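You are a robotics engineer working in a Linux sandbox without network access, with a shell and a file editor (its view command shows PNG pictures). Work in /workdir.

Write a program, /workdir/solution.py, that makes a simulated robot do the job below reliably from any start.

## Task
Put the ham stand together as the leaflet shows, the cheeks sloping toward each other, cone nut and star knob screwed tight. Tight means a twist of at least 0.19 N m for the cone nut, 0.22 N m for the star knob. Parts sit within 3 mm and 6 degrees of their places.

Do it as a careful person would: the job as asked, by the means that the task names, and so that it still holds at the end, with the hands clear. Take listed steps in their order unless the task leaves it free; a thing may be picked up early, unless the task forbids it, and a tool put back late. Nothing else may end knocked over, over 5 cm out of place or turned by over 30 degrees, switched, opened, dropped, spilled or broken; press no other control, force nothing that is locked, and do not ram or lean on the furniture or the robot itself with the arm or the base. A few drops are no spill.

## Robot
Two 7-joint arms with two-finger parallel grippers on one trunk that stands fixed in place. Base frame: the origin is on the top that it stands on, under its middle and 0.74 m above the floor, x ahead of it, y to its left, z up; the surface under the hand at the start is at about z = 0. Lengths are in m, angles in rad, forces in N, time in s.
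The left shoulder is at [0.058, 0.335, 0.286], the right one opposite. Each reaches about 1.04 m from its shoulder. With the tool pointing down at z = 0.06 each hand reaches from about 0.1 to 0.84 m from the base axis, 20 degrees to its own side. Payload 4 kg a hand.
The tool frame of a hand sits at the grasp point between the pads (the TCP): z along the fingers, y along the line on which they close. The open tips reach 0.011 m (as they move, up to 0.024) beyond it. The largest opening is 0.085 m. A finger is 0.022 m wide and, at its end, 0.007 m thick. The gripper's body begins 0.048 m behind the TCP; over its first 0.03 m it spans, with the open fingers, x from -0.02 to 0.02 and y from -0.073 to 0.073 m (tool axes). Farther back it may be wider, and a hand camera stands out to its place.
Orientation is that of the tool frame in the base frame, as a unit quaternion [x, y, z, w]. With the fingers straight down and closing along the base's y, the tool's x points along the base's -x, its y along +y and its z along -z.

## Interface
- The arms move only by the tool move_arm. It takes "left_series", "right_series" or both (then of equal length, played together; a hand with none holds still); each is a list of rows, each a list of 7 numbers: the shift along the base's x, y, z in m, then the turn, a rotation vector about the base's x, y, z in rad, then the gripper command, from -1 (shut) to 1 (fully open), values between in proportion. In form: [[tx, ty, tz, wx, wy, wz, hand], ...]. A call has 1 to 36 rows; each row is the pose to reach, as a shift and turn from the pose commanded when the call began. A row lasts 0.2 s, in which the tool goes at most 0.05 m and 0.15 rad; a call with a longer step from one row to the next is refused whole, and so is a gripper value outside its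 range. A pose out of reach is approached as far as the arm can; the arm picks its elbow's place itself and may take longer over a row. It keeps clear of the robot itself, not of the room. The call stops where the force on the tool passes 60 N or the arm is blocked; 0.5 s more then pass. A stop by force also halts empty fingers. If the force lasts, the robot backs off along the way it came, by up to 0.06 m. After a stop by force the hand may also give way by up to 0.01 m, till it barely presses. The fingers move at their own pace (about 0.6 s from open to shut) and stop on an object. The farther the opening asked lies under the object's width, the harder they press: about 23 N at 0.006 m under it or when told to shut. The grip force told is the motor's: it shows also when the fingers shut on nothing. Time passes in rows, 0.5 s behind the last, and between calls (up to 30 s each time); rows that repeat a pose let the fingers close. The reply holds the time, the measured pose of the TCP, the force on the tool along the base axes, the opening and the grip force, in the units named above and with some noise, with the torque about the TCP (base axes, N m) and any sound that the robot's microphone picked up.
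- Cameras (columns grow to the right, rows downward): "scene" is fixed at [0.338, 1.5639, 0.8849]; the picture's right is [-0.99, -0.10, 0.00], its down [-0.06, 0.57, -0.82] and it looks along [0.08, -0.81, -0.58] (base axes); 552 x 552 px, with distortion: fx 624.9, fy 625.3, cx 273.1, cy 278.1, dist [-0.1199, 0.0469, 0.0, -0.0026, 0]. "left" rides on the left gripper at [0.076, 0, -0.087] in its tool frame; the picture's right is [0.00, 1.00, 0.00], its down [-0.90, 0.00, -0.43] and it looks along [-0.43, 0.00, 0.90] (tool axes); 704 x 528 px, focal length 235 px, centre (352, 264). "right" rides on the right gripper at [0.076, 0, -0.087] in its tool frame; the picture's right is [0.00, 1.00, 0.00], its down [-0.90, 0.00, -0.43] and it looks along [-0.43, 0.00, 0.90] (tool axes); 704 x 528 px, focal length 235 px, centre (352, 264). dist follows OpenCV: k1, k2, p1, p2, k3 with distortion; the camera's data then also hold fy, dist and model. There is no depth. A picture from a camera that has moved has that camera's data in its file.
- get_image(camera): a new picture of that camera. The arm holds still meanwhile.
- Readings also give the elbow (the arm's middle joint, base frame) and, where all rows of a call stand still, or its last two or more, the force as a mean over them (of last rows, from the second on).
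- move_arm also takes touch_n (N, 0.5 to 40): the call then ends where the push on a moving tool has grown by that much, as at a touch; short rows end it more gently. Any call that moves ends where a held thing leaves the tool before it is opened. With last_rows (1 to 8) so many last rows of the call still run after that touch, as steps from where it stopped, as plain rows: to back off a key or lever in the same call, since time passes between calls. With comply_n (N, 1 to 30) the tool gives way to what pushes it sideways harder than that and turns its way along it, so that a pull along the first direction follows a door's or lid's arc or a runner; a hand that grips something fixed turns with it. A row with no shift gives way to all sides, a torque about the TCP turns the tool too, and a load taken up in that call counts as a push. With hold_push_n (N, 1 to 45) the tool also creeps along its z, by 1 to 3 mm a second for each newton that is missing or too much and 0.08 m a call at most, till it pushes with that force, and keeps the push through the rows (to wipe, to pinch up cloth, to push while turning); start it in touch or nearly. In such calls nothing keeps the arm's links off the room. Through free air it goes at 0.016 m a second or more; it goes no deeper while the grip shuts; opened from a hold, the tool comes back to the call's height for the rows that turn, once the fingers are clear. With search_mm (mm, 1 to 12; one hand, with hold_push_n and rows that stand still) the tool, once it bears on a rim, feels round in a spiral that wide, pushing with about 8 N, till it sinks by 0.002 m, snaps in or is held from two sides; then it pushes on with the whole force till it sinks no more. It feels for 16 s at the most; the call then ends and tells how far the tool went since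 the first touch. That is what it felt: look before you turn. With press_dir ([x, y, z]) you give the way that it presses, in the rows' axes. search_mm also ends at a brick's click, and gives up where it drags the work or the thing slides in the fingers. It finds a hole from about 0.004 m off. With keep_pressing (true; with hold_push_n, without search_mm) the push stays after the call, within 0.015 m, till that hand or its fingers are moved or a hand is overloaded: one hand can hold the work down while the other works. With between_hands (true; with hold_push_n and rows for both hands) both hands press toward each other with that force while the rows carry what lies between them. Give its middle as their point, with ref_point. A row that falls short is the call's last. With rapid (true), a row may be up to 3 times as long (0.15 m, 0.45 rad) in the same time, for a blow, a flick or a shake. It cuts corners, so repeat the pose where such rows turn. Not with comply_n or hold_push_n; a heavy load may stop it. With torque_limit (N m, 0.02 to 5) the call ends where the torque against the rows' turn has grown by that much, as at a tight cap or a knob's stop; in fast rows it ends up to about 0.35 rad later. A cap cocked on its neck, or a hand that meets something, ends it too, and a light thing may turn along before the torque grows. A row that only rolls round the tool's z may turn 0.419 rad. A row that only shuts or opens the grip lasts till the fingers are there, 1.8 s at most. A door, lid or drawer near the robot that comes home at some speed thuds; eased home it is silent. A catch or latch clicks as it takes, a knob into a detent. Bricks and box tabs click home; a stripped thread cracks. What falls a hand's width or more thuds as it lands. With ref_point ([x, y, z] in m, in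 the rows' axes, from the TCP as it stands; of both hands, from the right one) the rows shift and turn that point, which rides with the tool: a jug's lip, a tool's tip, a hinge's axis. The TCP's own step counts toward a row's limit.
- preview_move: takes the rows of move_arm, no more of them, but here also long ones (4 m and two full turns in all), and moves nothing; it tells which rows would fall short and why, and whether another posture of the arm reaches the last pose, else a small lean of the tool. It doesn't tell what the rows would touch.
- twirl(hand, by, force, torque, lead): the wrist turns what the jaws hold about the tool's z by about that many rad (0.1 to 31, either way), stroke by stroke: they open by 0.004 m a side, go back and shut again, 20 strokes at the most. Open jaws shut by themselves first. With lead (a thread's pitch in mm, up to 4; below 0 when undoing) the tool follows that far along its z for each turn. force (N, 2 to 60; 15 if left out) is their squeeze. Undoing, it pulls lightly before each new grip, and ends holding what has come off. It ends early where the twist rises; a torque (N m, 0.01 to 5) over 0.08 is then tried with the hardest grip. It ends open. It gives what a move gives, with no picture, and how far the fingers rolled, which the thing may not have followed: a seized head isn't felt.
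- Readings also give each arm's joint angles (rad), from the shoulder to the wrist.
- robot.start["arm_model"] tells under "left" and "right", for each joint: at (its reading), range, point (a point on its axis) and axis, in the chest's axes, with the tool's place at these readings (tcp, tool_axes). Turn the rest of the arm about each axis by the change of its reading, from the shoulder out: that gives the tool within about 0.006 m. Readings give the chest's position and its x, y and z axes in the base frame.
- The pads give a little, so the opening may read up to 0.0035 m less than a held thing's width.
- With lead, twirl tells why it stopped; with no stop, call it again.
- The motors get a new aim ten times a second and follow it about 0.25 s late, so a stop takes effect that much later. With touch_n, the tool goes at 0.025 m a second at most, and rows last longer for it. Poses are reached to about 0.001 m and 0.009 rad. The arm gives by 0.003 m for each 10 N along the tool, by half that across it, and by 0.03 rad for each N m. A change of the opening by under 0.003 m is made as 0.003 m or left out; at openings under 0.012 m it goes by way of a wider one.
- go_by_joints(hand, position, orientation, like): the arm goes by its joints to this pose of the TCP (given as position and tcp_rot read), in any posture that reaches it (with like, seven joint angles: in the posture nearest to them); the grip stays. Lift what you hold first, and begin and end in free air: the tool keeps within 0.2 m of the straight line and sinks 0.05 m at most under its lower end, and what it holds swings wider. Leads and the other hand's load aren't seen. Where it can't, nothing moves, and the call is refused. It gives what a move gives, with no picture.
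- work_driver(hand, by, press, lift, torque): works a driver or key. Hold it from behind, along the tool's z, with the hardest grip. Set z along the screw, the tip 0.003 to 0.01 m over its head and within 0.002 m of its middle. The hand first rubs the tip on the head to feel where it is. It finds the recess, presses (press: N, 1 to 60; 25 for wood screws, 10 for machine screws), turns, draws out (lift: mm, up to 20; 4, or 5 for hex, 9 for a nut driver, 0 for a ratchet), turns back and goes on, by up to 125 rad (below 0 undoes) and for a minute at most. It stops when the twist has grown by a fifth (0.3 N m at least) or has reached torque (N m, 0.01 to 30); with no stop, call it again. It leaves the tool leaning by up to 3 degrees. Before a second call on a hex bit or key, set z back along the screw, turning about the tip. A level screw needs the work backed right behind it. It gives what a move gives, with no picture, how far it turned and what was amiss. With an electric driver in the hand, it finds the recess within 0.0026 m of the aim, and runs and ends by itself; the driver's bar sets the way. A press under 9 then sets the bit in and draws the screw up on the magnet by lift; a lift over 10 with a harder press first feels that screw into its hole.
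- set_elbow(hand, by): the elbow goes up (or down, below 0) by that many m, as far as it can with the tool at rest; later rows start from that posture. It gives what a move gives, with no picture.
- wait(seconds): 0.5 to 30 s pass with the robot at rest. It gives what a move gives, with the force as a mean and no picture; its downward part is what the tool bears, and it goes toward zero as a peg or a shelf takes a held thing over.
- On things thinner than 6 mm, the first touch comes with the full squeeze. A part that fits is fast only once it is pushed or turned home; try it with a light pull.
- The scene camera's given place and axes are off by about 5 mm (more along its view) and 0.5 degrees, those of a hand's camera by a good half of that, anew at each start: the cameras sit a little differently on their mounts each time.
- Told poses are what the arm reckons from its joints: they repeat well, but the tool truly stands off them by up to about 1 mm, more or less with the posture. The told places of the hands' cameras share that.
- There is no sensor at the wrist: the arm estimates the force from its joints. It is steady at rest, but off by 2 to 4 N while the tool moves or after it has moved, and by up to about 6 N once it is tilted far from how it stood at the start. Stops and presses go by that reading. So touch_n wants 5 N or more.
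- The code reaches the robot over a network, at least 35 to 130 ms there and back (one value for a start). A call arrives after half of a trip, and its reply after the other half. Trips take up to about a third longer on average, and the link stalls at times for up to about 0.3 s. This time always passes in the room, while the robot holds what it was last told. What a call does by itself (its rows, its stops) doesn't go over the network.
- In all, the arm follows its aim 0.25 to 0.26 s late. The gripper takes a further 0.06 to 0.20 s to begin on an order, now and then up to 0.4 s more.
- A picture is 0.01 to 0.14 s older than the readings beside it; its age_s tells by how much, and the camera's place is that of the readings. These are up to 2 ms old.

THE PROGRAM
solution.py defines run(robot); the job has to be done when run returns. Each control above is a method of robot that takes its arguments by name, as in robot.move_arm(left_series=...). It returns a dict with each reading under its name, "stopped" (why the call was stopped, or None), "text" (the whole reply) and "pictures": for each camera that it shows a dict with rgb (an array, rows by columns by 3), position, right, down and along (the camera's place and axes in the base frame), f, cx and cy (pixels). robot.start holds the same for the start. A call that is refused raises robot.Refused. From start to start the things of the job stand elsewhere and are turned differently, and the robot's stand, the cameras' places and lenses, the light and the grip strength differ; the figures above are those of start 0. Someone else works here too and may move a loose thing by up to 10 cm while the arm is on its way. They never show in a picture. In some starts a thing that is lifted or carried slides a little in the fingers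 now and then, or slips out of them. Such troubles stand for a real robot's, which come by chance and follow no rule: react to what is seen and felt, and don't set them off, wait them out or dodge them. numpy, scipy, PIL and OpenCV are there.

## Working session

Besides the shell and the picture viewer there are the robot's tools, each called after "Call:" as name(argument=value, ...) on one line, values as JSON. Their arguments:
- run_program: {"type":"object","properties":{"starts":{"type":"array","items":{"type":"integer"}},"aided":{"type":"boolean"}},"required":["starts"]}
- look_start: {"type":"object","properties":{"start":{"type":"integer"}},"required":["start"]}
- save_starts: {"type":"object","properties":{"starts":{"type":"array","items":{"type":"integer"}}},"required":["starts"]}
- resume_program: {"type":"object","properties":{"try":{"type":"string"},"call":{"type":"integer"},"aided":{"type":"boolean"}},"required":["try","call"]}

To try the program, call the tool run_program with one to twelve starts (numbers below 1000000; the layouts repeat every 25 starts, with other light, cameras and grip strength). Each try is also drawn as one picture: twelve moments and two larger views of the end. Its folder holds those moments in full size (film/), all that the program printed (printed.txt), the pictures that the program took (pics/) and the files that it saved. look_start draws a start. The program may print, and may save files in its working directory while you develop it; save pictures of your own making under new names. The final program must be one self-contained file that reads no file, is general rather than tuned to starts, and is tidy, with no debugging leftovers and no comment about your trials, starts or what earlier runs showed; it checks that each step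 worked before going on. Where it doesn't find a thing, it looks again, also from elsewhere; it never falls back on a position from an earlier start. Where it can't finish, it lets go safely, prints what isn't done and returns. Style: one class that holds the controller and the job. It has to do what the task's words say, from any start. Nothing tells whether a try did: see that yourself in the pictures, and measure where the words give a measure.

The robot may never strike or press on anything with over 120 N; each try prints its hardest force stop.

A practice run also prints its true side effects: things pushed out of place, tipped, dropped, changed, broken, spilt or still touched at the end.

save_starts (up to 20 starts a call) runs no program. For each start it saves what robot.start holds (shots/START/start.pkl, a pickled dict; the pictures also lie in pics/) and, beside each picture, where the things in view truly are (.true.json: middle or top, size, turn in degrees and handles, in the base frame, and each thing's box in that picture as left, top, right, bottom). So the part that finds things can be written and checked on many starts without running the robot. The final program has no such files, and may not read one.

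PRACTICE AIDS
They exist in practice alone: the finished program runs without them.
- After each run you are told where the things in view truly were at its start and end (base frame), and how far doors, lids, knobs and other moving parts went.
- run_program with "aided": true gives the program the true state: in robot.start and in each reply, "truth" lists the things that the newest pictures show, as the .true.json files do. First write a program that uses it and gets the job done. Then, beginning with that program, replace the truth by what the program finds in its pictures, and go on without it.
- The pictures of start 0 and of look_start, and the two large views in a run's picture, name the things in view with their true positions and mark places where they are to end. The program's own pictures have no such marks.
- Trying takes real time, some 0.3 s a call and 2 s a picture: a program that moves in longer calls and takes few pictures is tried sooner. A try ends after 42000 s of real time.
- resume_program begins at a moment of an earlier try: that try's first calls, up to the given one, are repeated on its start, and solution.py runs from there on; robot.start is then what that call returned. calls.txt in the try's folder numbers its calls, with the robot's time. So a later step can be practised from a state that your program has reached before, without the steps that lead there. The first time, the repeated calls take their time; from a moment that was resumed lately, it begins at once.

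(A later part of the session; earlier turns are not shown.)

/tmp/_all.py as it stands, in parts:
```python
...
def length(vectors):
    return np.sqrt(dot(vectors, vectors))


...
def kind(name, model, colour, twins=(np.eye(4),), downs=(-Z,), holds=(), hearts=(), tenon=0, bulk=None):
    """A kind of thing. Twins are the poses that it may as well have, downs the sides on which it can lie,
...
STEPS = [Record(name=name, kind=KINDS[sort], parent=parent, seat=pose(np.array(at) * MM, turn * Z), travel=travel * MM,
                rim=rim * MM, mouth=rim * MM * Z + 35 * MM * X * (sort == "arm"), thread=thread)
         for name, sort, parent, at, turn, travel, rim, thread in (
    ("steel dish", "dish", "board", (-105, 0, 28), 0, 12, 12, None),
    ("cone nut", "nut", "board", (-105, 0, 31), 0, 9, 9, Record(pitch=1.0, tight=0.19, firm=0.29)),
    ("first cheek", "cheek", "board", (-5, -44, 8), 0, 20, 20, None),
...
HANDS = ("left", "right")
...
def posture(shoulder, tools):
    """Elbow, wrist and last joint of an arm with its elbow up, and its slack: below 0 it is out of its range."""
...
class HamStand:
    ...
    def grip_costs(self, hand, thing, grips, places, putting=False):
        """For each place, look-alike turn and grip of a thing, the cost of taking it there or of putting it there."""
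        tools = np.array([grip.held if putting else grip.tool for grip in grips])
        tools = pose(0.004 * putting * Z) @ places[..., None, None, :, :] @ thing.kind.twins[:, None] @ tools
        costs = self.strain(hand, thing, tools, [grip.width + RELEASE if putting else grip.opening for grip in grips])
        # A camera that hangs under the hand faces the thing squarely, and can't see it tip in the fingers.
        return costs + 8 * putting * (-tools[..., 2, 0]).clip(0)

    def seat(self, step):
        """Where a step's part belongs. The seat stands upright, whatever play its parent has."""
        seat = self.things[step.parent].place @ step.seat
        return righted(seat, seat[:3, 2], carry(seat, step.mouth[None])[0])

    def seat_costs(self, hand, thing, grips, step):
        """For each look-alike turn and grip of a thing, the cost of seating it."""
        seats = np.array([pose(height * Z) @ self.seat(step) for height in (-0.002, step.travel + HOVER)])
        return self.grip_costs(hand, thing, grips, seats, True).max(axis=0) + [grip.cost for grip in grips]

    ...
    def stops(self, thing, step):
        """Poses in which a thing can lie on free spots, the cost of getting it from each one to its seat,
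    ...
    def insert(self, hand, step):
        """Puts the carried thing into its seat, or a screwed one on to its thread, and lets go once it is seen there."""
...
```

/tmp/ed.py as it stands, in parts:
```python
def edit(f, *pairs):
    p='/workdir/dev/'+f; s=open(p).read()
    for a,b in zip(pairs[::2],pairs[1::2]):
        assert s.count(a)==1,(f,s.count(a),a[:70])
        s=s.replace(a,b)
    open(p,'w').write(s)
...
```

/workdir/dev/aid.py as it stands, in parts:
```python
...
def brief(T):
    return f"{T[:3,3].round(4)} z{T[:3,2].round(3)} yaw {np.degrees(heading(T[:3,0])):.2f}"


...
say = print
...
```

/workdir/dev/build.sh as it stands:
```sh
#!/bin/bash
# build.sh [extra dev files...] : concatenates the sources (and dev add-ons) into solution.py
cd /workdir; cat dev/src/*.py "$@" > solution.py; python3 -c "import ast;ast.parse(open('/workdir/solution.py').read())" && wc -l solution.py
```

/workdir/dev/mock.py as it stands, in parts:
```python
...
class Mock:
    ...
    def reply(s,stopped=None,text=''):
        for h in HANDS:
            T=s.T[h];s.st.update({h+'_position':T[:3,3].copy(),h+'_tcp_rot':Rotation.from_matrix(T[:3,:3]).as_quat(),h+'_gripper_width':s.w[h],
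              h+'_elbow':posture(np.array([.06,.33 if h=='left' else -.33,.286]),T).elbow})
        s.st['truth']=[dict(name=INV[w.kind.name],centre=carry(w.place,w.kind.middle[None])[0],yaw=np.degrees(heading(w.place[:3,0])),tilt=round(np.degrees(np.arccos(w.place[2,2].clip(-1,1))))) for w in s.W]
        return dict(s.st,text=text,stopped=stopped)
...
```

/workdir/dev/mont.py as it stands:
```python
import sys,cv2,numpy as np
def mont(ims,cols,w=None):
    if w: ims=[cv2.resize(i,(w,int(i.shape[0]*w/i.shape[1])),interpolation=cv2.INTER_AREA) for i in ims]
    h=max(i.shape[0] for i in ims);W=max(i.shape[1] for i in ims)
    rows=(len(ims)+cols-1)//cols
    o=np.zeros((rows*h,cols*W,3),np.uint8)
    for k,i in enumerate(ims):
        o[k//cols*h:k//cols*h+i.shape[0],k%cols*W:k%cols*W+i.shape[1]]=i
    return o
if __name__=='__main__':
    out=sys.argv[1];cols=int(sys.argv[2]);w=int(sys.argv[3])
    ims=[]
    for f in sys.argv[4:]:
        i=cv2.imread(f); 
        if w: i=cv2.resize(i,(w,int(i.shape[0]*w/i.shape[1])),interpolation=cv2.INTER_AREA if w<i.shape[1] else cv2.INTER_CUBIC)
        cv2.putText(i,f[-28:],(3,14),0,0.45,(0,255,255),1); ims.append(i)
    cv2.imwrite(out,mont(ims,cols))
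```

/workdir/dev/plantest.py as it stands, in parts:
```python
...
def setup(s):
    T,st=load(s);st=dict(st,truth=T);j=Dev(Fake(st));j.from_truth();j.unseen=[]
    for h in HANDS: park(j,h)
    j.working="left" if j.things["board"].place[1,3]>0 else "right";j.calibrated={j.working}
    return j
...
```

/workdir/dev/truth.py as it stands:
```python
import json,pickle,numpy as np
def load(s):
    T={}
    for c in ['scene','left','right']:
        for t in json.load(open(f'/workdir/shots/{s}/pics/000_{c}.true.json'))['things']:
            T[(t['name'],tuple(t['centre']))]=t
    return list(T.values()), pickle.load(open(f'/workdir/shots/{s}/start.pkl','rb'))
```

```bash
cd /workdir && cat dev/aid.py dev/mock.py dev/plantest.py dev/ed.py
```

```text
# ================================================================ development only
import pickle, time, traceback
np.set_printoptions(precision=4, suppress=True, linewidth=200)
TRUE_KINDS = {"ham stand board": "board", "stand post": "post", "stand arm": "arm", "hoof rest": "hoof", "side cheek": "cheek",
              "steel dish": "dish", "cone nut": "nut", "star knob": "knob", "cheek holder": "holder", "parts block": "block", "leaflet": "leaflet"}


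def true_place(t):
    k = TRUE_KINDS[t["name"]]
    K = KINDS[k]
    yaw = np.radians(t["yaw"] + (180 if k == "cheek" else 0))
    if k == "nut" and t["tilt"] > 45:
        return pose((*t["centre"][:2], 0), (0, 0, yaw)) @ K.rests[1]
    if k == "leaflet":
        return pose((*t["centre"][:2], 0), (0, 0, yaw))
    p = pose(t["centre"], (0, 0, yaw)) @ pose(-K.middle)
    if abs(p[2, 3]) < .0015: p[2, 3] = 0
    return p


def brief(T):
    return f"{T[:3,3].round(4)} z{T[:3,2].round(3)} yaw {np.degrees(heading(T[:3,0])):.2f}"


def overlay(pairs, view, size=420, pad=14, whole=False):
    P = []
    for model, place in pairs:
        e = visible_edges(model, place, view, 2.0)
        P.append(project(view, carry(inverse(eye_of(view)) @ place, e.points))[0])
    px = P[0]
    if not len(px) or whole: px = np.array([[0, 0], view.rgb.shape[1::-1]])
    c = (px.min(0) + px.max(0)) / 2; s = size / ((px.max(0) - px.min(0)).max() + 2 * pad)
    M = np.array([[s, 0, size / 2 - s * c[0]], [0, s, size / 2 - s * c[1]]])
    im = cv2.warpAffine(np.ascontiguousarray(view.rgb[..., ::-1]), M, (size, size), flags=cv2.INTER_CUBIC)
    for px, col in zip(P, [(0, 255, 0), (255, 0, 255), (0, 255, 255)] * 9):
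        for p in px * s + M[:, 2]: cv2.circle(im, (int(p[0] * 16), int(p[1] * 16)), 12, col, -1, cv2.LINE_AA, 4)
    return im


SHOTS, LAST_FIT, _fit = [], [], fit


def fit(*a, **k):
    LAST_FIT.append(_fit(*a, **k)); del LAST_FIT[:-20]; return LAST_FIT[-1]


_out = open("log.txt", "w") if __name__ == "<run_path>" else None
say = print


def print(*a, **k):
    say(*a, **k, file=_out, flush=True)


def mm(v):
    return "[" + " ".join(f"{1000 * x:.1f}" for x in v) + "]"


class Dev(HamStand):
    loud = False

    def __init__(self, robot):
        super().__init__(robot)
        self.calls, self.pics, self.truth, self.troubles = 0, [], {}, []
        self.note_truth()

    def note_truth(self):
        for t in self.state.get("truth") or []:
            k = TRUE_KINDS.get(t["name"])
            if k == "cheek":
                old = [n for n in self.truth if n.startswith("cheek")]
                d = [np.linalg.norm(np.subtract(self.truth[n]["centre"], t["centre"])) for n in old]
                k = old[int(np.argmin(d))] if old and (min(d) < .02 or len(old) == 2) else "cheek" + str(len(old))
            if k: self.truth[k] = t

    def from_truth(self):
        names = dict(zip(["dish", "nut", "cheek0", "cheek1", "post", "arm", "knob", "hoof"], [s.name for s in STEPS]))
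        for n, t in self.truth.items():
            self.things[names.get(n, n)] = Record(name=names.get(n, n), kind=KINDS[TRUE_KINDS[t["name"]]], place=true_place(t))

    def terr(self, kind, place):
        corners = carry(place, np.vstack(kind.model.solids)); mid = carry(place, kind.middle[None])[0]
        T = [t for n, t in self.truth.items() if n.startswith(kind.name)]
        if not T: return f"at {mm(mid)} z{place[:3,2].round(2)}"
        t = min(T, key=lambda t: length(mid - t["centre"]))
        e = mid - t["centre"]
        tilt = np.degrees(np.arccos(np.clip(place[2, 2], -1, 1)))
        yaw = (np.degrees(heading(place[:3, 0])) - t["yaw"] + 45) % 90 - 45
        return f"err {mm(e)} tilt {tilt:.0f}/{t['tilt']} dyaw {0 if kind.round else yaw:.0f}" + (" <<<BAD" if length(e) > .008 and kind.name != "leaflet" else "")

    def shot(self, thing, place, view, text):
        im = overlay([(thing.kind.model, place)], view, 300, 25); cv2.putText(im, f"{len(SHOTS)} {thing.kind.name} {text}", (3, 14), 0, .5, (0, 255, 255), 1)
        SHOTS.append(cv2.imencode(".jpg", im)[1]); return f"#{len(SHOTS) - 1}"

    def seek(self, thing, views, centre, radius, tumbled=False):
        t = time.time(); place, merit = super().seek(thing, views, centre, radius, tumbled)
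        print(f"    seek {thing.name} v{len(views)} r{radius:.2f}{' tumbled' * tumbled} merit {merit:.2f}", self.terr(thing.kind, place), self.shot(thing, place, views[-1], f"{merit:.2f}"), f"{time.time()-t:.1f}s")
        return place, merit

    def regain(self, thing, views, spread, freedom, pivot):
        t = time.time(); place, merit = super().regain(thing, views, spread, freedom, pivot)
        d = inverse(pivot)[:3, :3] @ (carry(place, thing.kind.middle[None]) - carry(thing.place, thing.kind.middle[None]))[0]
        print(f"    {'inhand' if freedom is GRIPPED else 'regain'} {thing.name} merit {merit:.2f} moved {mm(d)} {np.degrees(length(turn_between(place, thing.place))):.1f}deg",
              self.terr(thing.kind, place), self.shot(thing, place, views[-1], f"{merit:.2f}"), f"{time.time()-t:.1f}s")
        return place, merit

    def track(self, thing, views):
        old = thing.place; LAST_FIT.clear(); ok = super().track(thing, views); place, support = next((f for f in LAST_FIT if f[0] is thing.place), max(LAST_FIT, key=lambda f: f[1]))
        print(f"    track {thing.name} {support:.2f}/{len(LAST_FIT)} moved {mm((place - old)[:3, 3])} {np.degrees(turn_between(old, place)).round(1)}", self.terr(thing.kind, place), self.shot(thing, place, views[-1], f"{support:.2f}"))
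        return ok

    def calibrate(self, views):
        super().calibrate(views); m = views[0].mount
        print("    calibrate", len(views), mm(m[:3, 3]), np.degrees(turn_between(np.eye(4), m)).round(2), self.terr(KINDS["board"], self.things["board"].place))

    def plan(self, thing, step):
        t = time.time(); p = super().plan(thing, step)
        tool = thing.place @ p.twin @ p.grip.tool
        print(f"   plan {step.name} {p.hand} cost {p.cost:.2f} direct {p.direct} grip {mm(p.grip.tool[:3,3])} z{p.grip.tool[:3,2].round(2)} w{p.grip.width} lean {np.degrees(np.arccos(-tool[2,2].clip(-1,1))):.0f} {time.time()-t:.1f}s")
        return p

    def inspect(self, thing, step):
        r = super().inspect(thing, step); shift, turn, _ = misfit(thing.kind, thing.place, self.seat(step))
        print(f"   inspect {step.name} {r[0]} {r[1]} {mm(shift)} {np.degrees(turn):.1f}deg"); return r

    def lower(self, hand, depth):
        r = super().lower(hand, depth); load = self.loads[hand]
        if getattr(self, "aim", None) is not None: print(f"    lower {r} {mm((load.thing.place - self.aim)[:3, 3])} F{self.force(hand)}")
        return r

    def feel_in(self, hand, step, seat):
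        self.aim = seat
        try: super().feel_in(hand, step, seat)
        finally: self.aim = None

    def recover(self, step):
        self.troubles.append(f"{step.kind.name}:{self.calls}"); print("!! TROUBLE", self.calls, traceback.format_exc().strip().split("\n")[-1]); super().recover(step)

    def advance(self, step):
        if step.name != getattr(self, "last_step", None): print("=====", step.name, "call", self.calls, "t", self.state["clock"])
        self.last_step = step.name; self.save(f"s{self.calls}"); super().advance(step)

    def locate(self, thing):
        print("   locate", thing.name, self.calls); return super().locate(thing)

    def set_down(self, hand, step):
        print("   set_down", self.calls); return super().set_down(hand, step)

    def review(self):
        print("   review", self.calls); super().review()

    def order(self, control, **a):
        self.calls += 1
        r = super().order(control, **a)
        self.note_truth()
        hand = a.get("hand") or ("left" if "left_series" in a else "right")
        if control == "get_image":
            self.pics.append(dict({k: v for k, v in self.state["pictures"][a["camera"]].items() if k != "rgb"}, camera=a["camera"], truth=self.state.get("truth"), call=self.calls,
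                                  state={k: v for k, v in self.state.items() if k.startswith(("left_", "right_"))}, things={n: t.place.copy() for n, t in self.things.items()},
                                  mount=self.mounts[a["camera"]].copy()))
        elif (r and "as much as was asked" not in r) or self.loud or ("reach" in self.state["text"] and control != "set_elbow") or control not in ("move_arm", "set_elbow"):
            extra = " | ".join(l for l in self.state["text"].split("\n") if not l.startswith(("left_", "right_", "chest", "clock", "left joints", "right joints")))
            print(f"  [{self.calls}] {control}", {k: v for k, v in a.items() if "series" not in k}, mm(self.state[hand + "_position"]), "F", self.state[hand + "_wrist_force"],
                  "T", self.state[hand + "_wrist_torque"], "w", self.opening(hand), self.state[hand + "_grasp_force"], extra)
        elif "sound" in self.state["text"]:
            print(f"  [{self.calls}] SOUND", [l for l in self.state["text"].split("\n") if "sound" in l])
        return r

    def travel(self, hand, goal):
        ok = super().travel(hand, goal)
        if not ok: print(f"  [{self.calls}] travel FAILED", hand, brief(goal), self.state[hand + "_joint angles"], f"slack {posture(self.shoulders[hand], goal).slack:.2f}")
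        return ok

    def save(self, name="state"):
        things = {n: (t.kind.name, t.place) for n, t in self.things.items()}
        pickle.dump(dict(things=things, built=list(self.built), mounts=self.mounts, jaws=self.jaws, working=self.working, calibrated=self.calibrated, screwed=self.screwed, calls=self.calls), open(f"{name}.pkl", "wb"))

    def restore(self, path):
        d = pickle.load(open(path, "rb"))
        self.things = {n: Record(name=n, kind=KINDS[k], place=p) for n, (k, p) in d.pop("things").items()}
        self.built = {n: self.things[n] for n in d.pop("built")}; self.unseen = []
        vars(self).update(d)

    def dump(self):
        pickle.dump(self.pics, open("pics.pkl", "wb")); pickle.dump(SHOTS, open("fits.pkl", "wb"))
        say("built", len(self.built), "calls", self.calls, "troubles", *self.troubles)


def run(robot):
    j = Dev(robot)
    try: j.work()
    except Exception: print(traceback.format_exc()); say(traceback.format_exc()[-400:])
    finally: j.dump()
"""Crude offline stand-in for the robot: only for finding errors in the code. mock.py LAYOUT [slip rate] [seed]"""
import sys;sys.path.insert(0,'/workdir/dev')
from lib import *
import lib
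from truth import load
INV={v:k for k,v in TRUE_KINDS.items()}
def rgb_of(m):
    w,g,l=np.add(MATERIALS[m][0],(0.02,0.015,4.8));mid=l-g/3
    return np.exp([mid+w/2,mid+g,mid-w/2])-6
class Mock:
    class Refused(Exception):pass
    def __init__(s,layout,slip,seed):
        T,st=load(layout);s.rng=np.random.default_rng(seed);s.slip=slip;s.st={k:v for k,v in st.items() if k!='pictures'};s.pic0=st['pictures']
        s.W=[Record(kind=KINDS[TRUE_KINDS[t['name']]],place=true_place(t)) for t in T if t['name'] in TRUE_KINDS]
        have=[w.kind.name for w in s.W]
        for k,p in(('knob',(.3,0.05,0)),('hoof',(.35,.15,0))):
            if k not in have:s.W.append(Record(kind=KINDS[k],place=pose(p)))
        for w in s.W:
            if w.kind.name=='board':w.place[2,3]=0
        s.T={h:pose(st[h+'_position'],Rotation.from_quat(st[h+'_tcp_rot']).as_rotvec()) for h in HANDS};s.w={h:.085 for h in HANDS};s.held={h:None for h in HANDS}
        s.start=s.reply();s.start['pictures']={c:s.render(c) for c in('scene',)+HANDS}
    def get(s,n):return [w for w in s.W if w.kind.name==n][0]
    def reply(s,stopped=None,text=''):
        for h in HANDS:
            T=s.T[h];s.st.update({h+'_position':T[:3,3].copy(),h+'_tcp_rot':Rotation.from_matrix(T[:3,:3]).as_quat(),h+'_gripper_width':s.w[h],
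              h+'_elbow':posture(np.array([.06,.33 if h=='left' else -.33,.286]),T).elbow})
        s.st['truth']=[dict(name=INV[w.kind.name],centre=carry(w.place,w.kind.middle[None])[0],yaw=np.degrees(heading(w.place[:3,0])),tilt=round(np.degrees(np.arccos(w.place[2,2].clip(-1,1))))) for w in s.W]
        return dict(s.st,text=text,stopped=stopped)
    def render(s,c):
        p=dict(s.pic0[c],dist=None)
        if c in HANDS:
            E=s.T[c]@CAMERA;p.update(position=E[:3,3],right=E[:3,0],down=E[:3,1],along=E[:3,2])
        v=make_view(p);H,W=v.rgb.shape[:2];im=np.zeros((H,W,3),np.float32)+rgb_of('table');D=np.full((H,W),9.,np.float32)
        items=[(w.place,w.kind.bulk if w.kind.name=='dish' else w.kind.model,w.kind.colour,w.kind) for w in s.W]
        if c in HANDS:items.append((s.T[c],hand_screens(s.w[c]),'black',None))
        for frame,m,col,kind in items:
            L=inverse(v.told)@frame
            for corners,planes in zip(m.solids,m.planes):
                cs,pl=carry(L,corners),np.float32(planes@inverse(L));px=project(v,cs)[0]
                lo,hi=(np.clip(e,0,v.size).astype(int) for e in(px.min(0)-1,px.max(0)+2))
                if cs[:,2].max()<.02 or (hi<=lo).any():continue
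                R=np.float32(rays_of(v,*np.mgrid[lo[1]:hi[1],lo[0]:hi[0]][::-1]));r=np.moveaxis(R@pl[:,:3].T,-1,0)
                x=-pl[:,3,None,None]/np.where(r==0,1e-9,r);e=np.where(r<0,x,0);en=e.max(0);lv=np.where(r>=0,x,9).min(0)
                sl=np.s_[lo[1]:hi[1],lo[0]:hi[0]];hit=(en<lv)&(en<D[sl])&(en>0);D[sl][hit]=en[hit]
                sh=(.75+.3*(planes[:,:3]@frame[:3,:3].T)@(.5,.3,.9))[e.argmax(0)[hit]]
                if kind and kind.name in('board','arm','block','holder'):
                    q=carry(inverse(L),R[hit]*en[hit][:,None]);E=m.ends[(m.normals[:,0]==m.normals[:,1]).all(1)].reshape(-1,8,3)
                    for o in E:sh[((q>o.min(0)-(0,0,1e-4))&(q<o.max(0)+(0,0,1e-4))).all(1)]*=.5
                im[sl][hit]=sh[:,None]*rgb_of(col)
        p['rgb']=(cv2.GaussianBlur(im,(0,0),.6)+s.rng.normal(size=im.shape)*1.5).clip(0,255).astype(np.uint8);return p
    def get_image(s,camera):return dict(text='',stopped=None,pictures={camera:s.render(camera)},truth=s.reply()['truth'])
    def set_elbow(s,**a):return s.reply()
    def floor(s,w):
        for st,tw in itertools.product(STEPS,folds(4)):
            if st.kind is w.kind:
                seat=s.get(st.parent).place@(tw if st.parent=='post' else np.eye(4))@st.seat;sh,turn,tw=misfit(w.kind,w.place,seat);d=length((w.place-seat)[:2,3])
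                if turn<.1 and d<.012:
                    h=(st.travel-.003 if st.torque else 0) if d<.0008 else st.travel
                    return (w.place-seat)[2,3]-h,(pose(h*Z)@seat@tw if d<.0008 else None)
        return carry(w.place,w.kind.outline)[:,2].min(),None
    def drop(s,h,tumble):
        w=s.held[h][0];s.held[h]=None;seat=s.floor(w)[1]
        if seat is not None and not tumble:w.place=seat;return
        mid=carry(w.place,w.kind.middle[None])[0]*(1,1,0);rests=w.kind.rests
        if tumble:
            spot=mid
            for r in np.linspace(0.01,.2,200):
                spot=mid+s.rng.normal(size=3)*(r,r,0)
                if clearance((spot+.02*Z)[None,None],0,[obstacle(o.place,o.kind.bulk) for o in s.W if o is not w],.2)[0]>min(.0199,w.kind.radius) and min(length(carry(o.place,o.kind.outline)[:,:2]-spot[:2]).min() for o in s.W if o is not w)>w.kind.radius:break
            w.place=pose(spot,s.rng.uniform(0,7)*Z)@rests[s.rng.integers(len(rests))]
        else:
            C=(spin(np.arange(360)*np.pi/180)[:,None,None]@rests[:,None]@w.kind.twins).reshape(-1,4,4);c=C[length(turn_between(C,w.place)).argmin()]
            w.place=pose(mid-carry(c,w.kind.middle[None])[0]*(1,1,0))@c
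    def move_arm(s,touch_n=None,**a):
        for h in HANDS:
            if h+'_series' not in a:continue
            R=np.array(a[h+'_series']);D=np.vstack([np.zeros(7),R]);T0=s.T[h].copy()
            if not(len(R)<=36 and length(np.diff(D[:,:3],axis=0)).max()<.05 and length(turn_between(spin(1,D[:-1,3:6]),spin(1,D[1:,3:6]))).max()<.15 and abs(R[:,6]).max()<=1):raise ValueError(('refused',R))
            want=(R[-1,6]+1)*.0425
            if s.held[h] and want>s.w[h]:s.drop(h,False)
            if not s.held[h]:
                for w in s.W:
                    q=carry(inverse(T0)@w.place,w.kind.outline if w.kind.name!='dish' else MM*ring(44,14,200));q=q[(abs(q[:,0])<.02)&(q[:,2]<.035)&(abs(q[:,1])<s.w[h]/2+.001)&(q[:,2]>-.03)]
                    if len(q) and w.kind.grips and want==0:
                        g=min(((apart(w.place@t@g.tool,T0),i,t) for t in w.kind.twins for i,g in enumerate(w.kind.grips)),key=lambda x:x[0]);G=w.kind.grips[g[1]]
                        ok=g[0]<.012;s.held[h]=[w,inverse(g[2]@G.held) if ok else inverse(T0)@w.place];s.w[h]=G.width-.001 if ok else np.ptp(q[:,1]);break
                else:s.w[h]=want
            for r in R:
                T=pose(turn=r[3:6])@T0;T[:3,3]=T0[:3,3]+r[:3];step=length((T-s.T[h])[:3,3]);s.T[h]=T
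                if s.held[h]:
                    w,L=s.held[h];w.place=T@L
                    if touch_n and (g:=s.floor(w)[0])<0:
                        s.T[h]=pose(-g*Z)@T;w.place=s.T[h]@L;return s.reply('the force on the tool changed by as much as was asked')
                    if s.rng.uniform()<step*s.slip:s.drop(h,True);s.w[h]=0;return s.reply('the held thing left the tool')
                    if s.rng.uniform()<step*s.slip:s.held[h][1]=pose((0,0,.005),(0,s.rng.normal()*.1,0))@L
        return s.reply()
    def twirl(s,hand,by,lead,**a):
        st=[x for x in STEPS if x.pitch==lead][0];w=s.get(st.kind.name);left=(w.place-s.get(st.parent).place@st.seat)[2,3];d=min(left,by/6.283*lead*MM)
        w.place=pose(-d*Z)@w.place;s.T[hand]=pose(-d*Z)@s.T[hand];s.held[hand]=None
        return s.reply(None,'stopped: the twist at the wrist rose to the torque asked for' if d==left else '')
if __name__=='__main__':
    import os;os.makedirs('/tmp/mock'+sys.argv[1],exist_ok=True);os.chdir('/tmp/mock'+sys.argv[1]);lib._out=open('log.txt','w')
    a=sys.argv[1:]+[0,0];t=time.time();m=Mock(int(a[0]),float(a[1]),int(a[2]));lib.run(m);say(f'{time.time()-t:.0f}s')
import sys;sys.path.insert(0,'/workdir/dev')
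from lib import *
import lib
from truth import load
class Fake:
    def __init__(s,st): s.start=st;s.st=dict(st);s.n=0
    def move_arm(s,**a):
        for h in HANDS:
            if h+'_series' in a:
                R=np.array(a[h+'_series']);r=R[-1];s.n+=len(R)
                D=np.vstack([np.zeros(7),R]);assert len(R)<=36 and length(np.diff(D[:,:3],axis=0)).max()<.05
                T=pose(s.st[h+'_position'],(Rotation.from_rotvec(r[3:6])*Rotation.from_quat(s.st[h+'_tcp_rot'])).as_rotvec());T[:3,3]+=r[:3]
                s.st.update({h+'_position':T[:3,3],h+'_tcp_rot':Rotation.from_matrix(T[:3,:3]).as_quat(),h+'_gripper_width':(r[6]+1)*.0425,
                  h+'_elbow':posture(np.array([.06,.33 if h=='left' else -.33,.286]),T).elbow})
        return dict(s.st,text='',stopped=None)
    def set_elbow(s,**a): return dict(s.st,text='',stopped=None)
    def get_image(s,camera): return dict(text='',stopped=None,pictures=s.start['pictures'])
def put(j,hand,T):
    j.state=dict(j.state);j.state[hand+'_position']=T[:3,3];j.state[hand+'_tcp_rot']=Rotation.from_matrix(T[:3,:3]).as_quat();j.state[hand+'_elbow']=posture(j.shoulders[hand],T).elbow
def park(j,h): put(j,h,from_polar(j.shoulders[h],np.array([[1.3 if h=='left' else -1.3,.35,.42,0,0,0]]))[0])
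def setup(s):
    T,st=load(s);st=dict(st,truth=T);j=Dev(Fake(st));j.from_truth();j.unseen=[]
    for h in HANDS: park(j,h)
    j.working="left" if j.things["board"].place[1,3]>0 else "right";j.calibrated={j.working}
    return j
if __name__=='__main__':
  for s in map(int,sys.argv[1:]) if len(sys.argv)>1 else range(25):
    j=setup(s);out=[];t0=time.time()
    for step in STEPS:
        if step.name not in j.things or step.parent not in j.things: out.append(step.kind.name+':?');continue
        t=j.things[step.name];txt=step.kind.name+':'
        for k in range(4):
            p=HamStand.plan(j,t,step)
            if not np.isfinite(p.cost): txt+='FAIL';break
            T=t.place@p.twin@p.grip.tool
            txt+=f"{p.hand[0]}{p.cost:.0f}/{np.degrees(np.arccos(-T[2,2].clip(-1,1))):.0f}"
            if p.direct:break
            stops,rest,_=j.stops(t,step)
            c=j.grip_costs(p.hand,t,[p.grip],stops,True)[...,0].min(1)+rest
            if not np.isfinite(c.min()): txt+='ROUGH';c=rest
            t.place=stops[c.argmin()];txt+='>'
        t.place=j.seat(step)
        if step.thread:
            p=j.plan_turning(t,step);txt+=f"~{p.hand[0]}{p.cost:.1f}/{np.degrees(np.arccos(-p.tool[2,2].clip(-1,1))):.0f}"
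        out.append(txt)
    say(s,' '.join(out),f'{time.time()-t0:.0f}s')
def edit(f, *pairs):
    p='/workdir/dev/'+f; s=open(p).read()
    for a,b in zip(pairs[::2],pairs[1::2]):
        assert s.count(a)==1,(f,s.count(a),a[:70])
        s=s.replace(a,b)
    open(p,'w').write(s)
def between(f,a,b,new):
    p='/workdir/dev/'+f; s=open(p).read()
    assert s.count(a)==1,(f,a); i=s.index(a); j=s.index(b,i+1) if b else len(s)
    open(p,'w').write(s[:i]+new+s[j:])
```

```bash
cd /workdir/dev && cat lib.py && python3 - <<'E'
from ed import *
edit('mock.py',"h=(st.travel-.003 if st.torque else 0) if d<.0008 else st.travel","h=(st.rim-.003 if st.thread else 0) if d<.0008 else st.rim",
"st=[x for x in STEPS if x.pitch==lead][0]","st=[x for x in STEPS if x.thread and x.thread.pitch==lead][0]",
"return s.reply(None,'stopped: the twist at the wrist rose to the torque asked for' if d==left else '')","return dict(s.reply(None,'stopped: the twist at the wrist rose to the torque asked for' if d==left else ''),**{'fingers rolled':12.})")
E
cd /workdir; grep -h -m3 "twirl" runs/020_start113/log.txt | cut -c1-700; grep -rh "fingers rolled" runs/02*/log.txt | head -3 | cut -c1-900; ls runs | tail -20
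```

```text
import glob,sys,os
for f in sorted(glob.glob('/workdir/dev/src/*.py')):
    pass
_src=''.join(open(f).read() for f in sorted(glob.glob('/workdir/dev/src/*.py')))+open('/workdir/dev/aid.py').read()
open('/tmp/_all.py','w').write(_src)
exec(compile(_src,'/tmp/_all.py','exec'))
from mont import mont
def rundir(n): return glob.glob(f'/workdir/runs/{n:03d}_*' if isinstance(n,int) else f'/workdir/runs/{n[0]:03d}_start{n[1]}')[0]
class Pic(dict):
    def __missing__(s,k):
        if k!='rgb':raise KeyError(k)
        s['rgb']=cv2.imread(s['file'])[...,::-1];return s['rgb']
def pics(n):
    F=sorted(glob.glob(rundir(n)+'/pics/*.png'),key=lambda f:int(os.path.basename(f).split('_')[0]));P=pickle.load(open(rundir(n)+'/pics.pkl','rb'))
    return [Pic(p,file=f) for p,f in zip(P,F[len(F)-len(P):])]
def pic(n,call): return min(pics(n),key=lambda p:abs(p['call']-call))
def saved(n,name='state'): return Record(**pickle.load(open(rundir(n)+f'/{name}.pkl','rb')))
def tool_of(p):
    h=p['camera'];return pose(p['state'][h+'_position'],Rotation.from_quat(p['state'][h+'_tcp_rot']).as_rotvec())
def view_of(p,mounts=None):
    v=make_view(p)
    v.mount=p.get('mount',np.eye(4)).copy() if mounts is None else mounts[p['camera']];v.held={};v.aim=None
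    if p['camera'] in HANDS: v.screens=[(tool_of(p),hand_screens(p['state'][p['camera']+'_gripper_width']),0.0007)]
    return v
def show(ims,cols,f='/workdir/v/a.png'): cv2.imwrite(f,mont(ims,cols))
  [214] twirl {'hand': 'right', 'by': 12, 'lead': 1.0, 'force': 20, 'torque': 0.29000000000000004} [650.7 -295.9 63.8] F [0.1, 1.6, 1.9] T [-0.34, 0.02, -0.04] w 0.0412 0.1 fingers rolled: 12.008 | strokes: 5
  [215] twirl {'hand': 'right', 'by': 12, 'lead': 1.0, 'force': 20, 'torque': 0.29000000000000004} [650.7 -296.4 61.8] F [2.2, -0.1, 0.1] T [-0.18, 0.31, -0.1] w 0.0412 0.0 fingers rolled: 12.008 | strokes: 5
  [216] twirl {'hand': 'right', 'by': 12, 'lead': 1.0, 'force': 20, 'torque': 0.29000000000000004} [650.8 -296.3 60.5] F [2.7, -0.5, 0.3] T [-0.05, 0.46, -0.06] w 0.0407 0.1 fingers rolled: 12.008 | strokes: 6
  [207] twirl {'hand': 'left', 'by': 12, 'lead': 1.0, 'force': 20, 'torque': 0.29000000000000004} [518.8 455.6 67.5] F [-0.1, -1.7, 0.2] T [0.4, 0.09, -0.03] w 0.0403 0.0 fingers rolled: 12.008 | strokes: 5
  [208] twirl {'hand': 'left', 'by': 12, 'lead': 1.0, 'force': 20, 'torque': 0.29000000000000004} [519.2 454.9 67.7] F [-1.2, -1.1, -0.7] T [0.16, -0.09, 0.0] w 0.0407 0.1 fingers rolled: 12.008 | strokes: 6
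  [209] twirl {'hand': 'left', 'by': 12, 'lead': 1.0, 'force': 20, 'torque': 0.29000000000000004} [519.5 455.3 66.9] F [-2.3, -2.5, -1.5] T [0.42, -0.38, 0.06] w 0.0407 0.1 fingers rolled: 12.008 | strokes: 6
017_start53
017_start57
017_start61
017_start65
017_start69
017_start72
017_start74
018_start13
018_start21
018_start4
019_start104
019_start113
019_start121
020_start100
020_start104
020_start113
020_start121
021_start113
022_start113
023_start113
```

```bash
cd /workdir/dev && ./build.sh dev/aid.py && cat > /tmp/l7.py <<'E'
import sys;sys.path.insert(0,'/workdir/dev')
from plantest import *
j=setup(7)
for n,t in j.things.items(): say(n,brief(t.place))
step=STEPS[1];t=j.things[step.name]
j.things['steel dish'].place=j.seat(STEPS[0])
for hand in HANDS:
    say(hand,length((t.place[:3,3]-j.shoulders[hand])[:2]))
    c=j.grip_costs(hand,t,t.kind.grips,t.place);say(c.min(0).round(1))
    tools=t.place@t.kind.twins[:,None]@np.array([g.tool for g in t.kind.grips])
    say(posture(j.shoulders[hand],tools).slack.max(0).round(1))
    say(j.seat_costs(hand,t,t.kind.grips,step).min(0).round(1))
say(j.stops(t,step)[2].round(1))
E
python3 /tmp/l7.py
```

```text
1844 solution.py
board [ 0.551 -0.23  -0.002] z[0. 0. 1.] yaw -134.00
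post [ 0.197 -0.019  0.   ] z[0. 0. 1.] yaw -40.00
arm [0.417 0.021 0.   ] z[0. 0. 1.] yaw -117.00
hoof rest [ 0.216 -0.109  0.01 ] z[0. 0. 1.] yaw 137.00
first cheek [ 0.858 -0.447  0.   ] z[0. 0. 1.] yaw 96.00
second cheek [ 0.68  -0.375  0.   ] z[0. 0. 1.] yaw -46.00
steel dish [ 0.775 -0.33   0.   ] z[0. 0. 1.] yaw -67.00
cone nut [ 0.9557 -0.4452  0.0132] z[ 0.616 -0.788  0.   ] yaw -52.00
star knob [ 0.535 -0.052  0.   ] z[0. 0. 1.] yaw -112.00
leaflet [ 0.408 -0.535  0.   ] z[0. 0. 1.] yaw 137.00
block [ 0.256 -0.146  0.   ] z[0. 0. 1.] yaw 137.00
left 1.1845891756098632
[inf inf inf inf inf inf inf inf inf inf inf inf inf inf inf inf inf inf inf inf inf inf inf inf inf inf inf inf inf inf inf inf inf inf inf inf]
[-20.4 -20.4 -19.3 -19.3 -18.1 -18.1 -17.1 -17.1 -16.3 -16.3  -5.6  -5.6 -15.2 -15.2 -15.3 -15.3 -13.2 -13.2 -13.3 -13.3 -11.1 -11.1 -11.1 -11.1  -9.   -9.   -9.   -9.   -7.1  -7.1  -7.1  -7.1 -11.3
 -11.3 -11.3 -11.3]
[inf inf 1.1 3.9 1.6 6.2 1.9 7.6 2.3 8.6 inf inf inf inf inf inf inf inf inf inf inf inf inf inf inf inf inf inf inf inf inf inf inf inf inf inf]
right 0.9030697641197344
[inf inf inf inf inf inf inf inf inf inf inf inf inf inf inf inf inf inf inf inf inf inf inf inf inf inf inf inf inf inf inf inf inf inf inf inf]
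[-11.8 -11.8  -9.9  -9.9  -8.1  -8.1  -6.7  -6.7  -5.8  -5.8   0.4   0.4  -4.6  -4.6  -4.6  -4.6  -2.5  -2.5  -2.5  -2.5  -0.5  -0.5  -0.5  -0.5   1.1   0.6   1.1   0.7   0.7   0.7   0.7   0.7  -0.7
  -0.7  -0.7  -0.7]
[0.1 0.1 0.6 3.4 1.1 5.7 1.4 7.1 1.8 8.1 inf inf inf inf inf inf inf inf inf inf inf inf inf inf inf inf inf inf inf inf inf inf inf inf inf inf]
[[ 4.6  4.6  4.7  7.4  4.9  7.3  5.1  7.2  5.2  7.2  8.7 14.7  5.6  7.4  5.5  7.1  9.3  7.2  9.3  7.2  7.2  7.2  7.3  7.3  7.3  9.4  7.4  9.4  7.7 11.7  7.5 11.5  7.2  7.2  7.3  7.3]
 [ 4.1  4.1  4.2  6.9  4.4  7.4  4.6  7.   4.8  6.8  7.6 14.6  6.7  6.9  6.5  6.6  8.8  6.7  8.8  6.7  6.7  6.7  6.8  6.8  6.8  8.9  6.9  8.9  7.2 11.2  7.  10.9  6.7  6.7  6.8  6.8]]
```

```bash
cd /workdir/dev && (timeout 560 python3 mock.py 7 0 0 > /tmp/m7.out 2>&1 &  timeout 560 python3 mock.py 24 0.3 1 > /tmp/m24.out 2>&1; wait); cat /tmp/m7.out /tmp/m24.out; grep -E "TROUBLE|=====|plan|Stopped|Not done|FAILED" /tmp/mock7/log.txt | cut -c1-200
```

```text
built 8 calls 609 troubles
151s
built 8 calls 649 troubles
143s
===== steel dish call 33 t 0.0
   plan steel dish right cost 2.21 direct True grip [57.8 0.0 26.0] z[-0.77  0.   -0.64] w0.0035 lean 50 0.1s
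===== cone nut call 124 t 0.0
   plan cone nut left cost inf direct False grip [-0.9 -12.2 14.0] z[ 0.26  0.97 -0.  ] w0.041 lean 0 6.1s
   plan cone nut right cost 16.67 direct False grip [2.7 -10.8 -3.2] z[-0.17  0.6   0.78] w0.032 lean 57 5.4s
   plan second cheek right cost 0.50 direct True grip [0.0 -1.2 49.9] z[ 0.   -0.5  -0.87] w0.052000000000000005 lean 30 0.0s
   plan cone nut right cost 16.68 direct False grip [2.6 -10.8 -3.2] z[-0.16  0.6   0.78] w0.032 lean 57 4.4s
   plan cone nut left cost 6.45 direct False grip [16.3 0.0 21.4] z[-0.87  0.   -0.5 ] w0.0265 lean 30 4.4s
   plan cone nut right cost 1.06 direct True grip [0.0 0.0 30.9] z[ 0.  0. -1.] w0.0265 lean 0 0.1s
===== first cheek call 327 t 0.0
   plan first cheek right cost 0.00 direct True grip [0.0 -4.0 50.7] z[ 0.  0. -1.] w0.052000000000000005 lean 0 0.1s
===== second cheek call 369 t 0.0
   plan second cheek right cost 0.00 direct True grip [0.0 -4.0 50.7] z[ 0.  0. -1.] w0.052000000000000005 lean 0 0.1s
===== post call 411 t 0.0
   plan post right cost 0.17 direct True grip [0.0 0.0 159.0] z[ 0.  0. -1.] w0.036000000000000004 lean 0 0.2s
===== arm call 452 t 0.0
   plan arm right cost 0.41 direct True grip [15.0 0.0 28.0] z[ 0.  0. -1.] w0.036000000000000004 lean 0 0.0s
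===== star knob call 493 t 0.0
   plan star knob right cost 0.00 direct True grip [0.0 0.0 29.4] z[ 0.  0. -1.] w0.041 lean 0 0.2s
===== hoof rest call 561 t 0.0
   plan hoof rest right cost 2.29 direct True grip [0.0 0.0 44.8] z[ 0.  0. -1.] w0.018000000000000002 lean 0 0.0s
```

```bash
cd /workdir/dev && cat inhand.py && (timeout 500 python3 inhand.py cheek knob hoof 2>&1 | tail -60 | cut -c1-200); cat rt.py | head -30
```

```text
from lib import *
NAMES={s.name:s.kind for s in STEPS}; NAMES.update({n:KINDS[n] for n in ("board","block","holder","leaflet")})
class R: 
    start=pickle.load(open('/workdir/shots/0/start.pkl','rb'))
def job_at(p):
    j=HamStand(R); j.things={n:Record(name=n,kind=NAMES[n],place=q.copy()) for n,q in p['things'].items()}; return j
def cases(runs,kinds=None):
    for r in runs:
        for p in pics(r):
            h=p['camera']
            if h=='scene' or p['state'][h+'_grasp_force']<8 or p['state'][h+'_gripper_width']<.002: continue
            T=tool_of(p)
            n=min((n for n in p['things'] if NAMES[n].grips),key=lambda n:length(middle_of(NAMES[n],p['things'][n])-T[:3,3]))
            k=NAMES[n]
            if kinds and k.name not in kinds: continue
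            tr=[t for t in p['truth'] if TRUE_KINDS.get(t['name'])==k.name and length(np.array(t['centre'])-middle_of(k,p['things'][n]))<.03]
            if tr: yield r,p,n,tr[0]
def tilt(P): return np.degrees(np.arccos(P[2,2].clip(-1,1)))
if __name__=='__main__':
    ims=[]
    for r,p,n,t in cases([(20,100),(20,104),(20,113),(20,121)],sys.argv[1].split(',')):
        j=job_at(p);th=j.things[n];v=view_of(p)
        place,merit=j.regain(th,[v],SLIDING,GRIPPED,tool_of(p))
        print(len(ims),r,p['call'],n,f"m{merit:.2f} prior {tilt(th.place):.1f} fit {tilt(place):.1f} true {t['tilt']}",mm(middle_of(th.kind,place)-t['centre']),'<<<' if abs(tilt(place)-t['tilt'])>2 else '')
        im=overlay([(th.kind.model,place)],v,300,25);cv2.putText(im,str(len(ims)),(3,14),0,.5,(0,255,255),1);ims.append(im)
    pickle.dump(ims,open('/tmp/ims.pkl','wb'))
44 (20, 121) 509 first cheek m0.80 prior 89.8 fit 89.4 true 90 [0.2 2.1 -1.6] 
45 (20, 121) 540 first cheek m0.84 prior 90.4 fit 90.7 true 91 [1.0 2.0 0.2] 
46 (20, 121) 547 first cheek m0.71 prior 0.4 fit 11.9 true 2 [-1.7 0.9 -4.2] <<<
47 (20, 121) 551 first cheek m0.68 prior 0.3 fit 1.0 true 4 [0.4 3.1 1.1] <<<
48 (20, 121) 553 first cheek m0.64 prior 0.5 fit 1.7 true 4 [0.2 3.4 0.9] <<<
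49 (20, 121) 615 first cheek m0.66 prior 0.6 fit 1.5 true 1 [0.8 3.0 1.4] 
50 (20, 121) 618 first cheek m0.70 prior 0.2 fit 0.3 true 3 [-1.1 2.5 1.5] <<<
51 (20, 121) 646 first cheek m0.91 prior 0.3 fit 0.9 true 1 [-0.2 2.0 -1.1] 
52 (20, 121) 649 first cheek m0.96 prior 0.4 fit 8.0 true 8 [0.6 1.2 -0.0] 
53 (20, 121) 651 first cheek m0.89 prior 0.6 fit 7.9 true 8 [0.3 1.5 -0.6] 
54 (20, 121) 713 first cheek m0.65 prior 0.5 fit 2.1 true 8 [1.1 -0.5 -3.3] <<<
55 (20, 121) 716 first cheek m0.95 prior 0.5 fit 5.5 true 6 [0.7 1.1 0.1] 
56 (20, 121) 766 first cheek m0.95 prior 117.3 fit 115.6 true 118 [1.0 0.3 -1.6] <<<
57 (20, 121) 773 first cheek m0.88 prior 117.6 fit 120.0 true 121 [-0.7 1.7 -1.0] 
58 (20, 121) 797 first cheek m0.93 prior 117.6 fit 118.0 true 118 [0.9 0.1 -0.5] 
59 (20, 121) 805 first cheek m0.85 prior 0.5 fit 4.1 true 2 [-1.2 -1.1 -0.7] <<<
60 (20, 121) 809 first cheek m0.79 prior 0.3 fit 0.8 true 5 [-1.0 -0.5 -0.3] <<<
61 (20, 121) 811 first cheek m0.85 prior 0.3 fit 3.5 true 7 [-1.3 -0.1 -0.1] <<<
62 (20, 121) 873 first cheek m0.81 prior 0.2 fit 3.6 true 8 [-0.7 -0.6 -0.2] <<<
63 (20, 121) 876 first cheek m0.77 prior 0.1 fit 3.1 true 7 [-0.6 -1.1 -0.5] <<<
64 (20, 121) 916 first cheek m0.97 prior 117.6 fit 117.7 true 118 [0.4 1.1 -0.7] 
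65 (20, 121) 922 first cheek m0.89 prior 117.5 fit 120.3 true 121 [-1.1 1.7 -1.2] 
66 (20, 121) 948 first cheek m0.96 prior 117.6 fit 117.8 true 118 [0.5 0.1 -1.4] 
67 (20, 121) 997 first cheek m0.81 prior 117.5 fit 117.2 true 118 [-0.5 1.4 -1.0] 
68 (20, 121) 1000 first cheek m0.83 prior 117.3 fit 119.3 true 120 [-1.5 1.8 -0.9] 
69 (20, 121) 1025 first cheek m1.00 prior 117.7 fit 118.0 true 118 [1.3 0.7 -1.0] 
70 (20, 121) 1032 first cheek m0.86 prior 0.4 fit 1.3 true 2 [-0.2 -1.5 0.0] 
71 (20, 121) 1035 first cheek m0.80 prior 0.5 fit 2.7 true 6 [-1.0 -0.8 -0.1] <<<
72 (20, 121) 1037 first cheek m0.78 prior 0.2 fit 4.2 true 7 [-0.9 -1.3 -0.9] <<<
73 (20, 121) 1068 first cheek m0.84 prior 0.4 fit 7.0 true 7 [-1.1 0.6 -1.2] 
74 (20, 121) 1124 second cheek m0.92 prior 0.4 fit 0.5 true 0 [0.1 2.0 -0.0] 
75 (20, 121) 1173 second cheek m0.78 prior 90.0 fit 90.3 true 90 [-0.5 -0.4 -0.2] 
76 (20, 121) 1175 second cheek m0.78 prior 90.3 fit 90.2 true 90 [-0.5 0.2 -0.5] 
77 (20, 121) 1212 second cheek m0.78 prior 89.7 fit 89.8 true 90 [-0.3 -0.6 -0.2] 
78 (20, 121) 1214 second cheek m0.76 prior 89.9 fit 89.9 true 90 [-0.0 0.4 -0.9] 
79 (20, 121) 1249 second cheek m0.81 prior 90.2 fit 90.6 true 90 [0.1 1.7 0.2] 
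80 (20, 121) 1251 second cheek m0.84 prior 78.6 fit 90.5 true 90 [-0.4 2.3 1.5] 
81 (20, 121) 1256 second cheek m0.64 prior 0.2 fit 2.0 true 9 [-1.2 2.9 2.2] <<<
82 (20, 121) 1288 second cheek m0.74 prior 0.3 fit 0.2 true 0 [-0.3 1.6 -0.7] 
83 (20, 121) 1293 second cheek m0.92 prior 0.5 fit 3.0 true 3 [0.7 0.9 -0.1] 
84 (20, 121) 1295 second cheek m0.75 prior 0.6 fit 5.0 true 3 [2.4 -6.0 5.2] <<<
85 (20, 121) 1298 second cheek m0.59 prior 0.1 fit 1.2 true 2 [1.6 -5.5 11.1] 
86 (20, 121) 1300 second cheek m0.68 prior 0.3 fit 0.4 true 4 [1.0 -4.4 8.6] <<<
87 (20, 121) 1362 second cheek m0.60 prior 0.6 fit 0.2 true 3 [1.9 -4.5 8.9] <<<
88 (20, 121) 1365 second cheek m0.78 prior 0.3 fit 3.7 true 4 [1.9 -4.7 13.9] 
89 (20, 121) 1405 second cheek m0.85 prior 117.3 fit 116.1 true 118 [-1.5 1.5 -0.8] 
90 (20, 121) 1410 second cheek m0.89 prior 117.4 fit 119.7 true 121 [-0.7 2.5 -0.6] 
91 (20, 121) 1467 second cheek m1.01 prior 117.7 fit 117.7 true 117 [0.8 -0.8 0.1] 
92 (20, 121) 1473 second cheek m0.75 prior 0.3 fit 0.6 true 2 [-0.1 -2.0 0.4] 
93 (20, 121) 1501 second cheek m0.98 prior 0.1 fit 0.2 true 0 [0.3 -0.7 0.9] 
94 (20, 121) 1507 second cheek m0.90 prior 0.5 fit 0.4 true 0 [1.6 -1.0 0.5] 
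95 (20, 121) 1509 second cheek m1.00 prior 1.0 fit 1.0 true 1 [0.6 -0.2 1.2] 
96 (20, 121) 1512 second cheek m0.95 prior 0.4 fit 0.4 true 0 [1.0 -1.2 1.0] 
97 (20, 121) 1552 second cheek m0.95 prior 0.2 fit 0.2 true 0 [0.2 1.7 -0.7] 
98 (20, 121) 1558 second cheek m0.76 prior 0.4 fit 9.7 true 9 [-1.2 0.6 0.4] 
99 (20, 121) 1562 second cheek m0.54 prior 0.5 fit 5.8 true 6 [-1.2 1.1 -0.5] 
100 (20, 121) 1564 second cheek m0.74 prior 0.4 fit 25.3 true 7 [0.2 -1.6 23.9] <<<
101 (20, 121) 1568 second cheek m0.51 prior 0.6 fit 1.0 true 3 [1.0 -4.3 11.1] <<<
102 (20, 121) 1570 second cheek m0.69 prior 0.7 fit 2.9 true 3 [-1.6 0.4 0.0] 
103 (20, 121) 1573 second cheek m0.73 prior 0.4 fit 5.5 true 6 [-1.0 0.1 -0.3] 
from inhand import *
def at(run,call,held=None):
    p=[q for q in pics(run) if q['call']<=call][-1];j=job_at(p);j.state={**j.state,**p['state']};j.working=p['camera'];j.unseen=[]
    if held: t=j.things[held];j.loads[j.working]=Record(thing=t,width=j.opening(j.working),place=inverse(j.tool(j.working))@t.place)
    return j
def goal(pos,z,yaw):
    z=unit(np.array(z));x=np.array([np.cos(np.radians(yaw)),np.sin(np.radians(yaw)),0]);x[2]=-(x@z)/z[2];x=unit(x);T=pose(pos);T[:3,:3]=np.column_stack([x,np.cross(z,x),z]);return T
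for call,held,G in ((1095,None,goal([0.7372,-0.7019,0.1192],[0.487,-0.112,-0.866],-12.95)),(1124,'second cheek',goal([0.5074,-0.2726,0.1042],[0.25,-0.436,-0.865],-60.73)),
  (1173,'second cheek',goal([0.568,-0.5354,0.0629],[-0.421,-0.76,-0.496],-121.02)),(502,'first cheek',goal([0.6187,-0.6222,0.0758],[0,0.008,-1.],-90.32)),(1249,'second cheek',goal([0.6141,-0.4067,0.0597],[0.342,0.665,-0.664],-119.81))):
    j=at((20,121),call,held);h=j.working;S=j.tool(h)
    print(call,brief(S),j.room(h,np.array([S,G]),j.body(h),j.obstacles(h)),to_polar(j.shoulders[h],S),to_polar(j.shoulders[h],G),j.route(h,G) is not None)
    for n,t in j.things.items():
        g=j.room(h,np.array([S,G]),j.body(h),[obstacle(t.place,t.kind.bulk)])[0]
        if g.min()<.02 and n!=held: print('   ',n,g,mm(t.place[:3,3]))
    print('    other arm',j.tool(HANDS[h=='left'])[:3,3],j.room(h,np.array([S,G]),j.body(h),j.obstacles(h)[:2])[0])
```

```bash
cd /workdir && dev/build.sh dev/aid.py
```

```text
1844 solution.py
```

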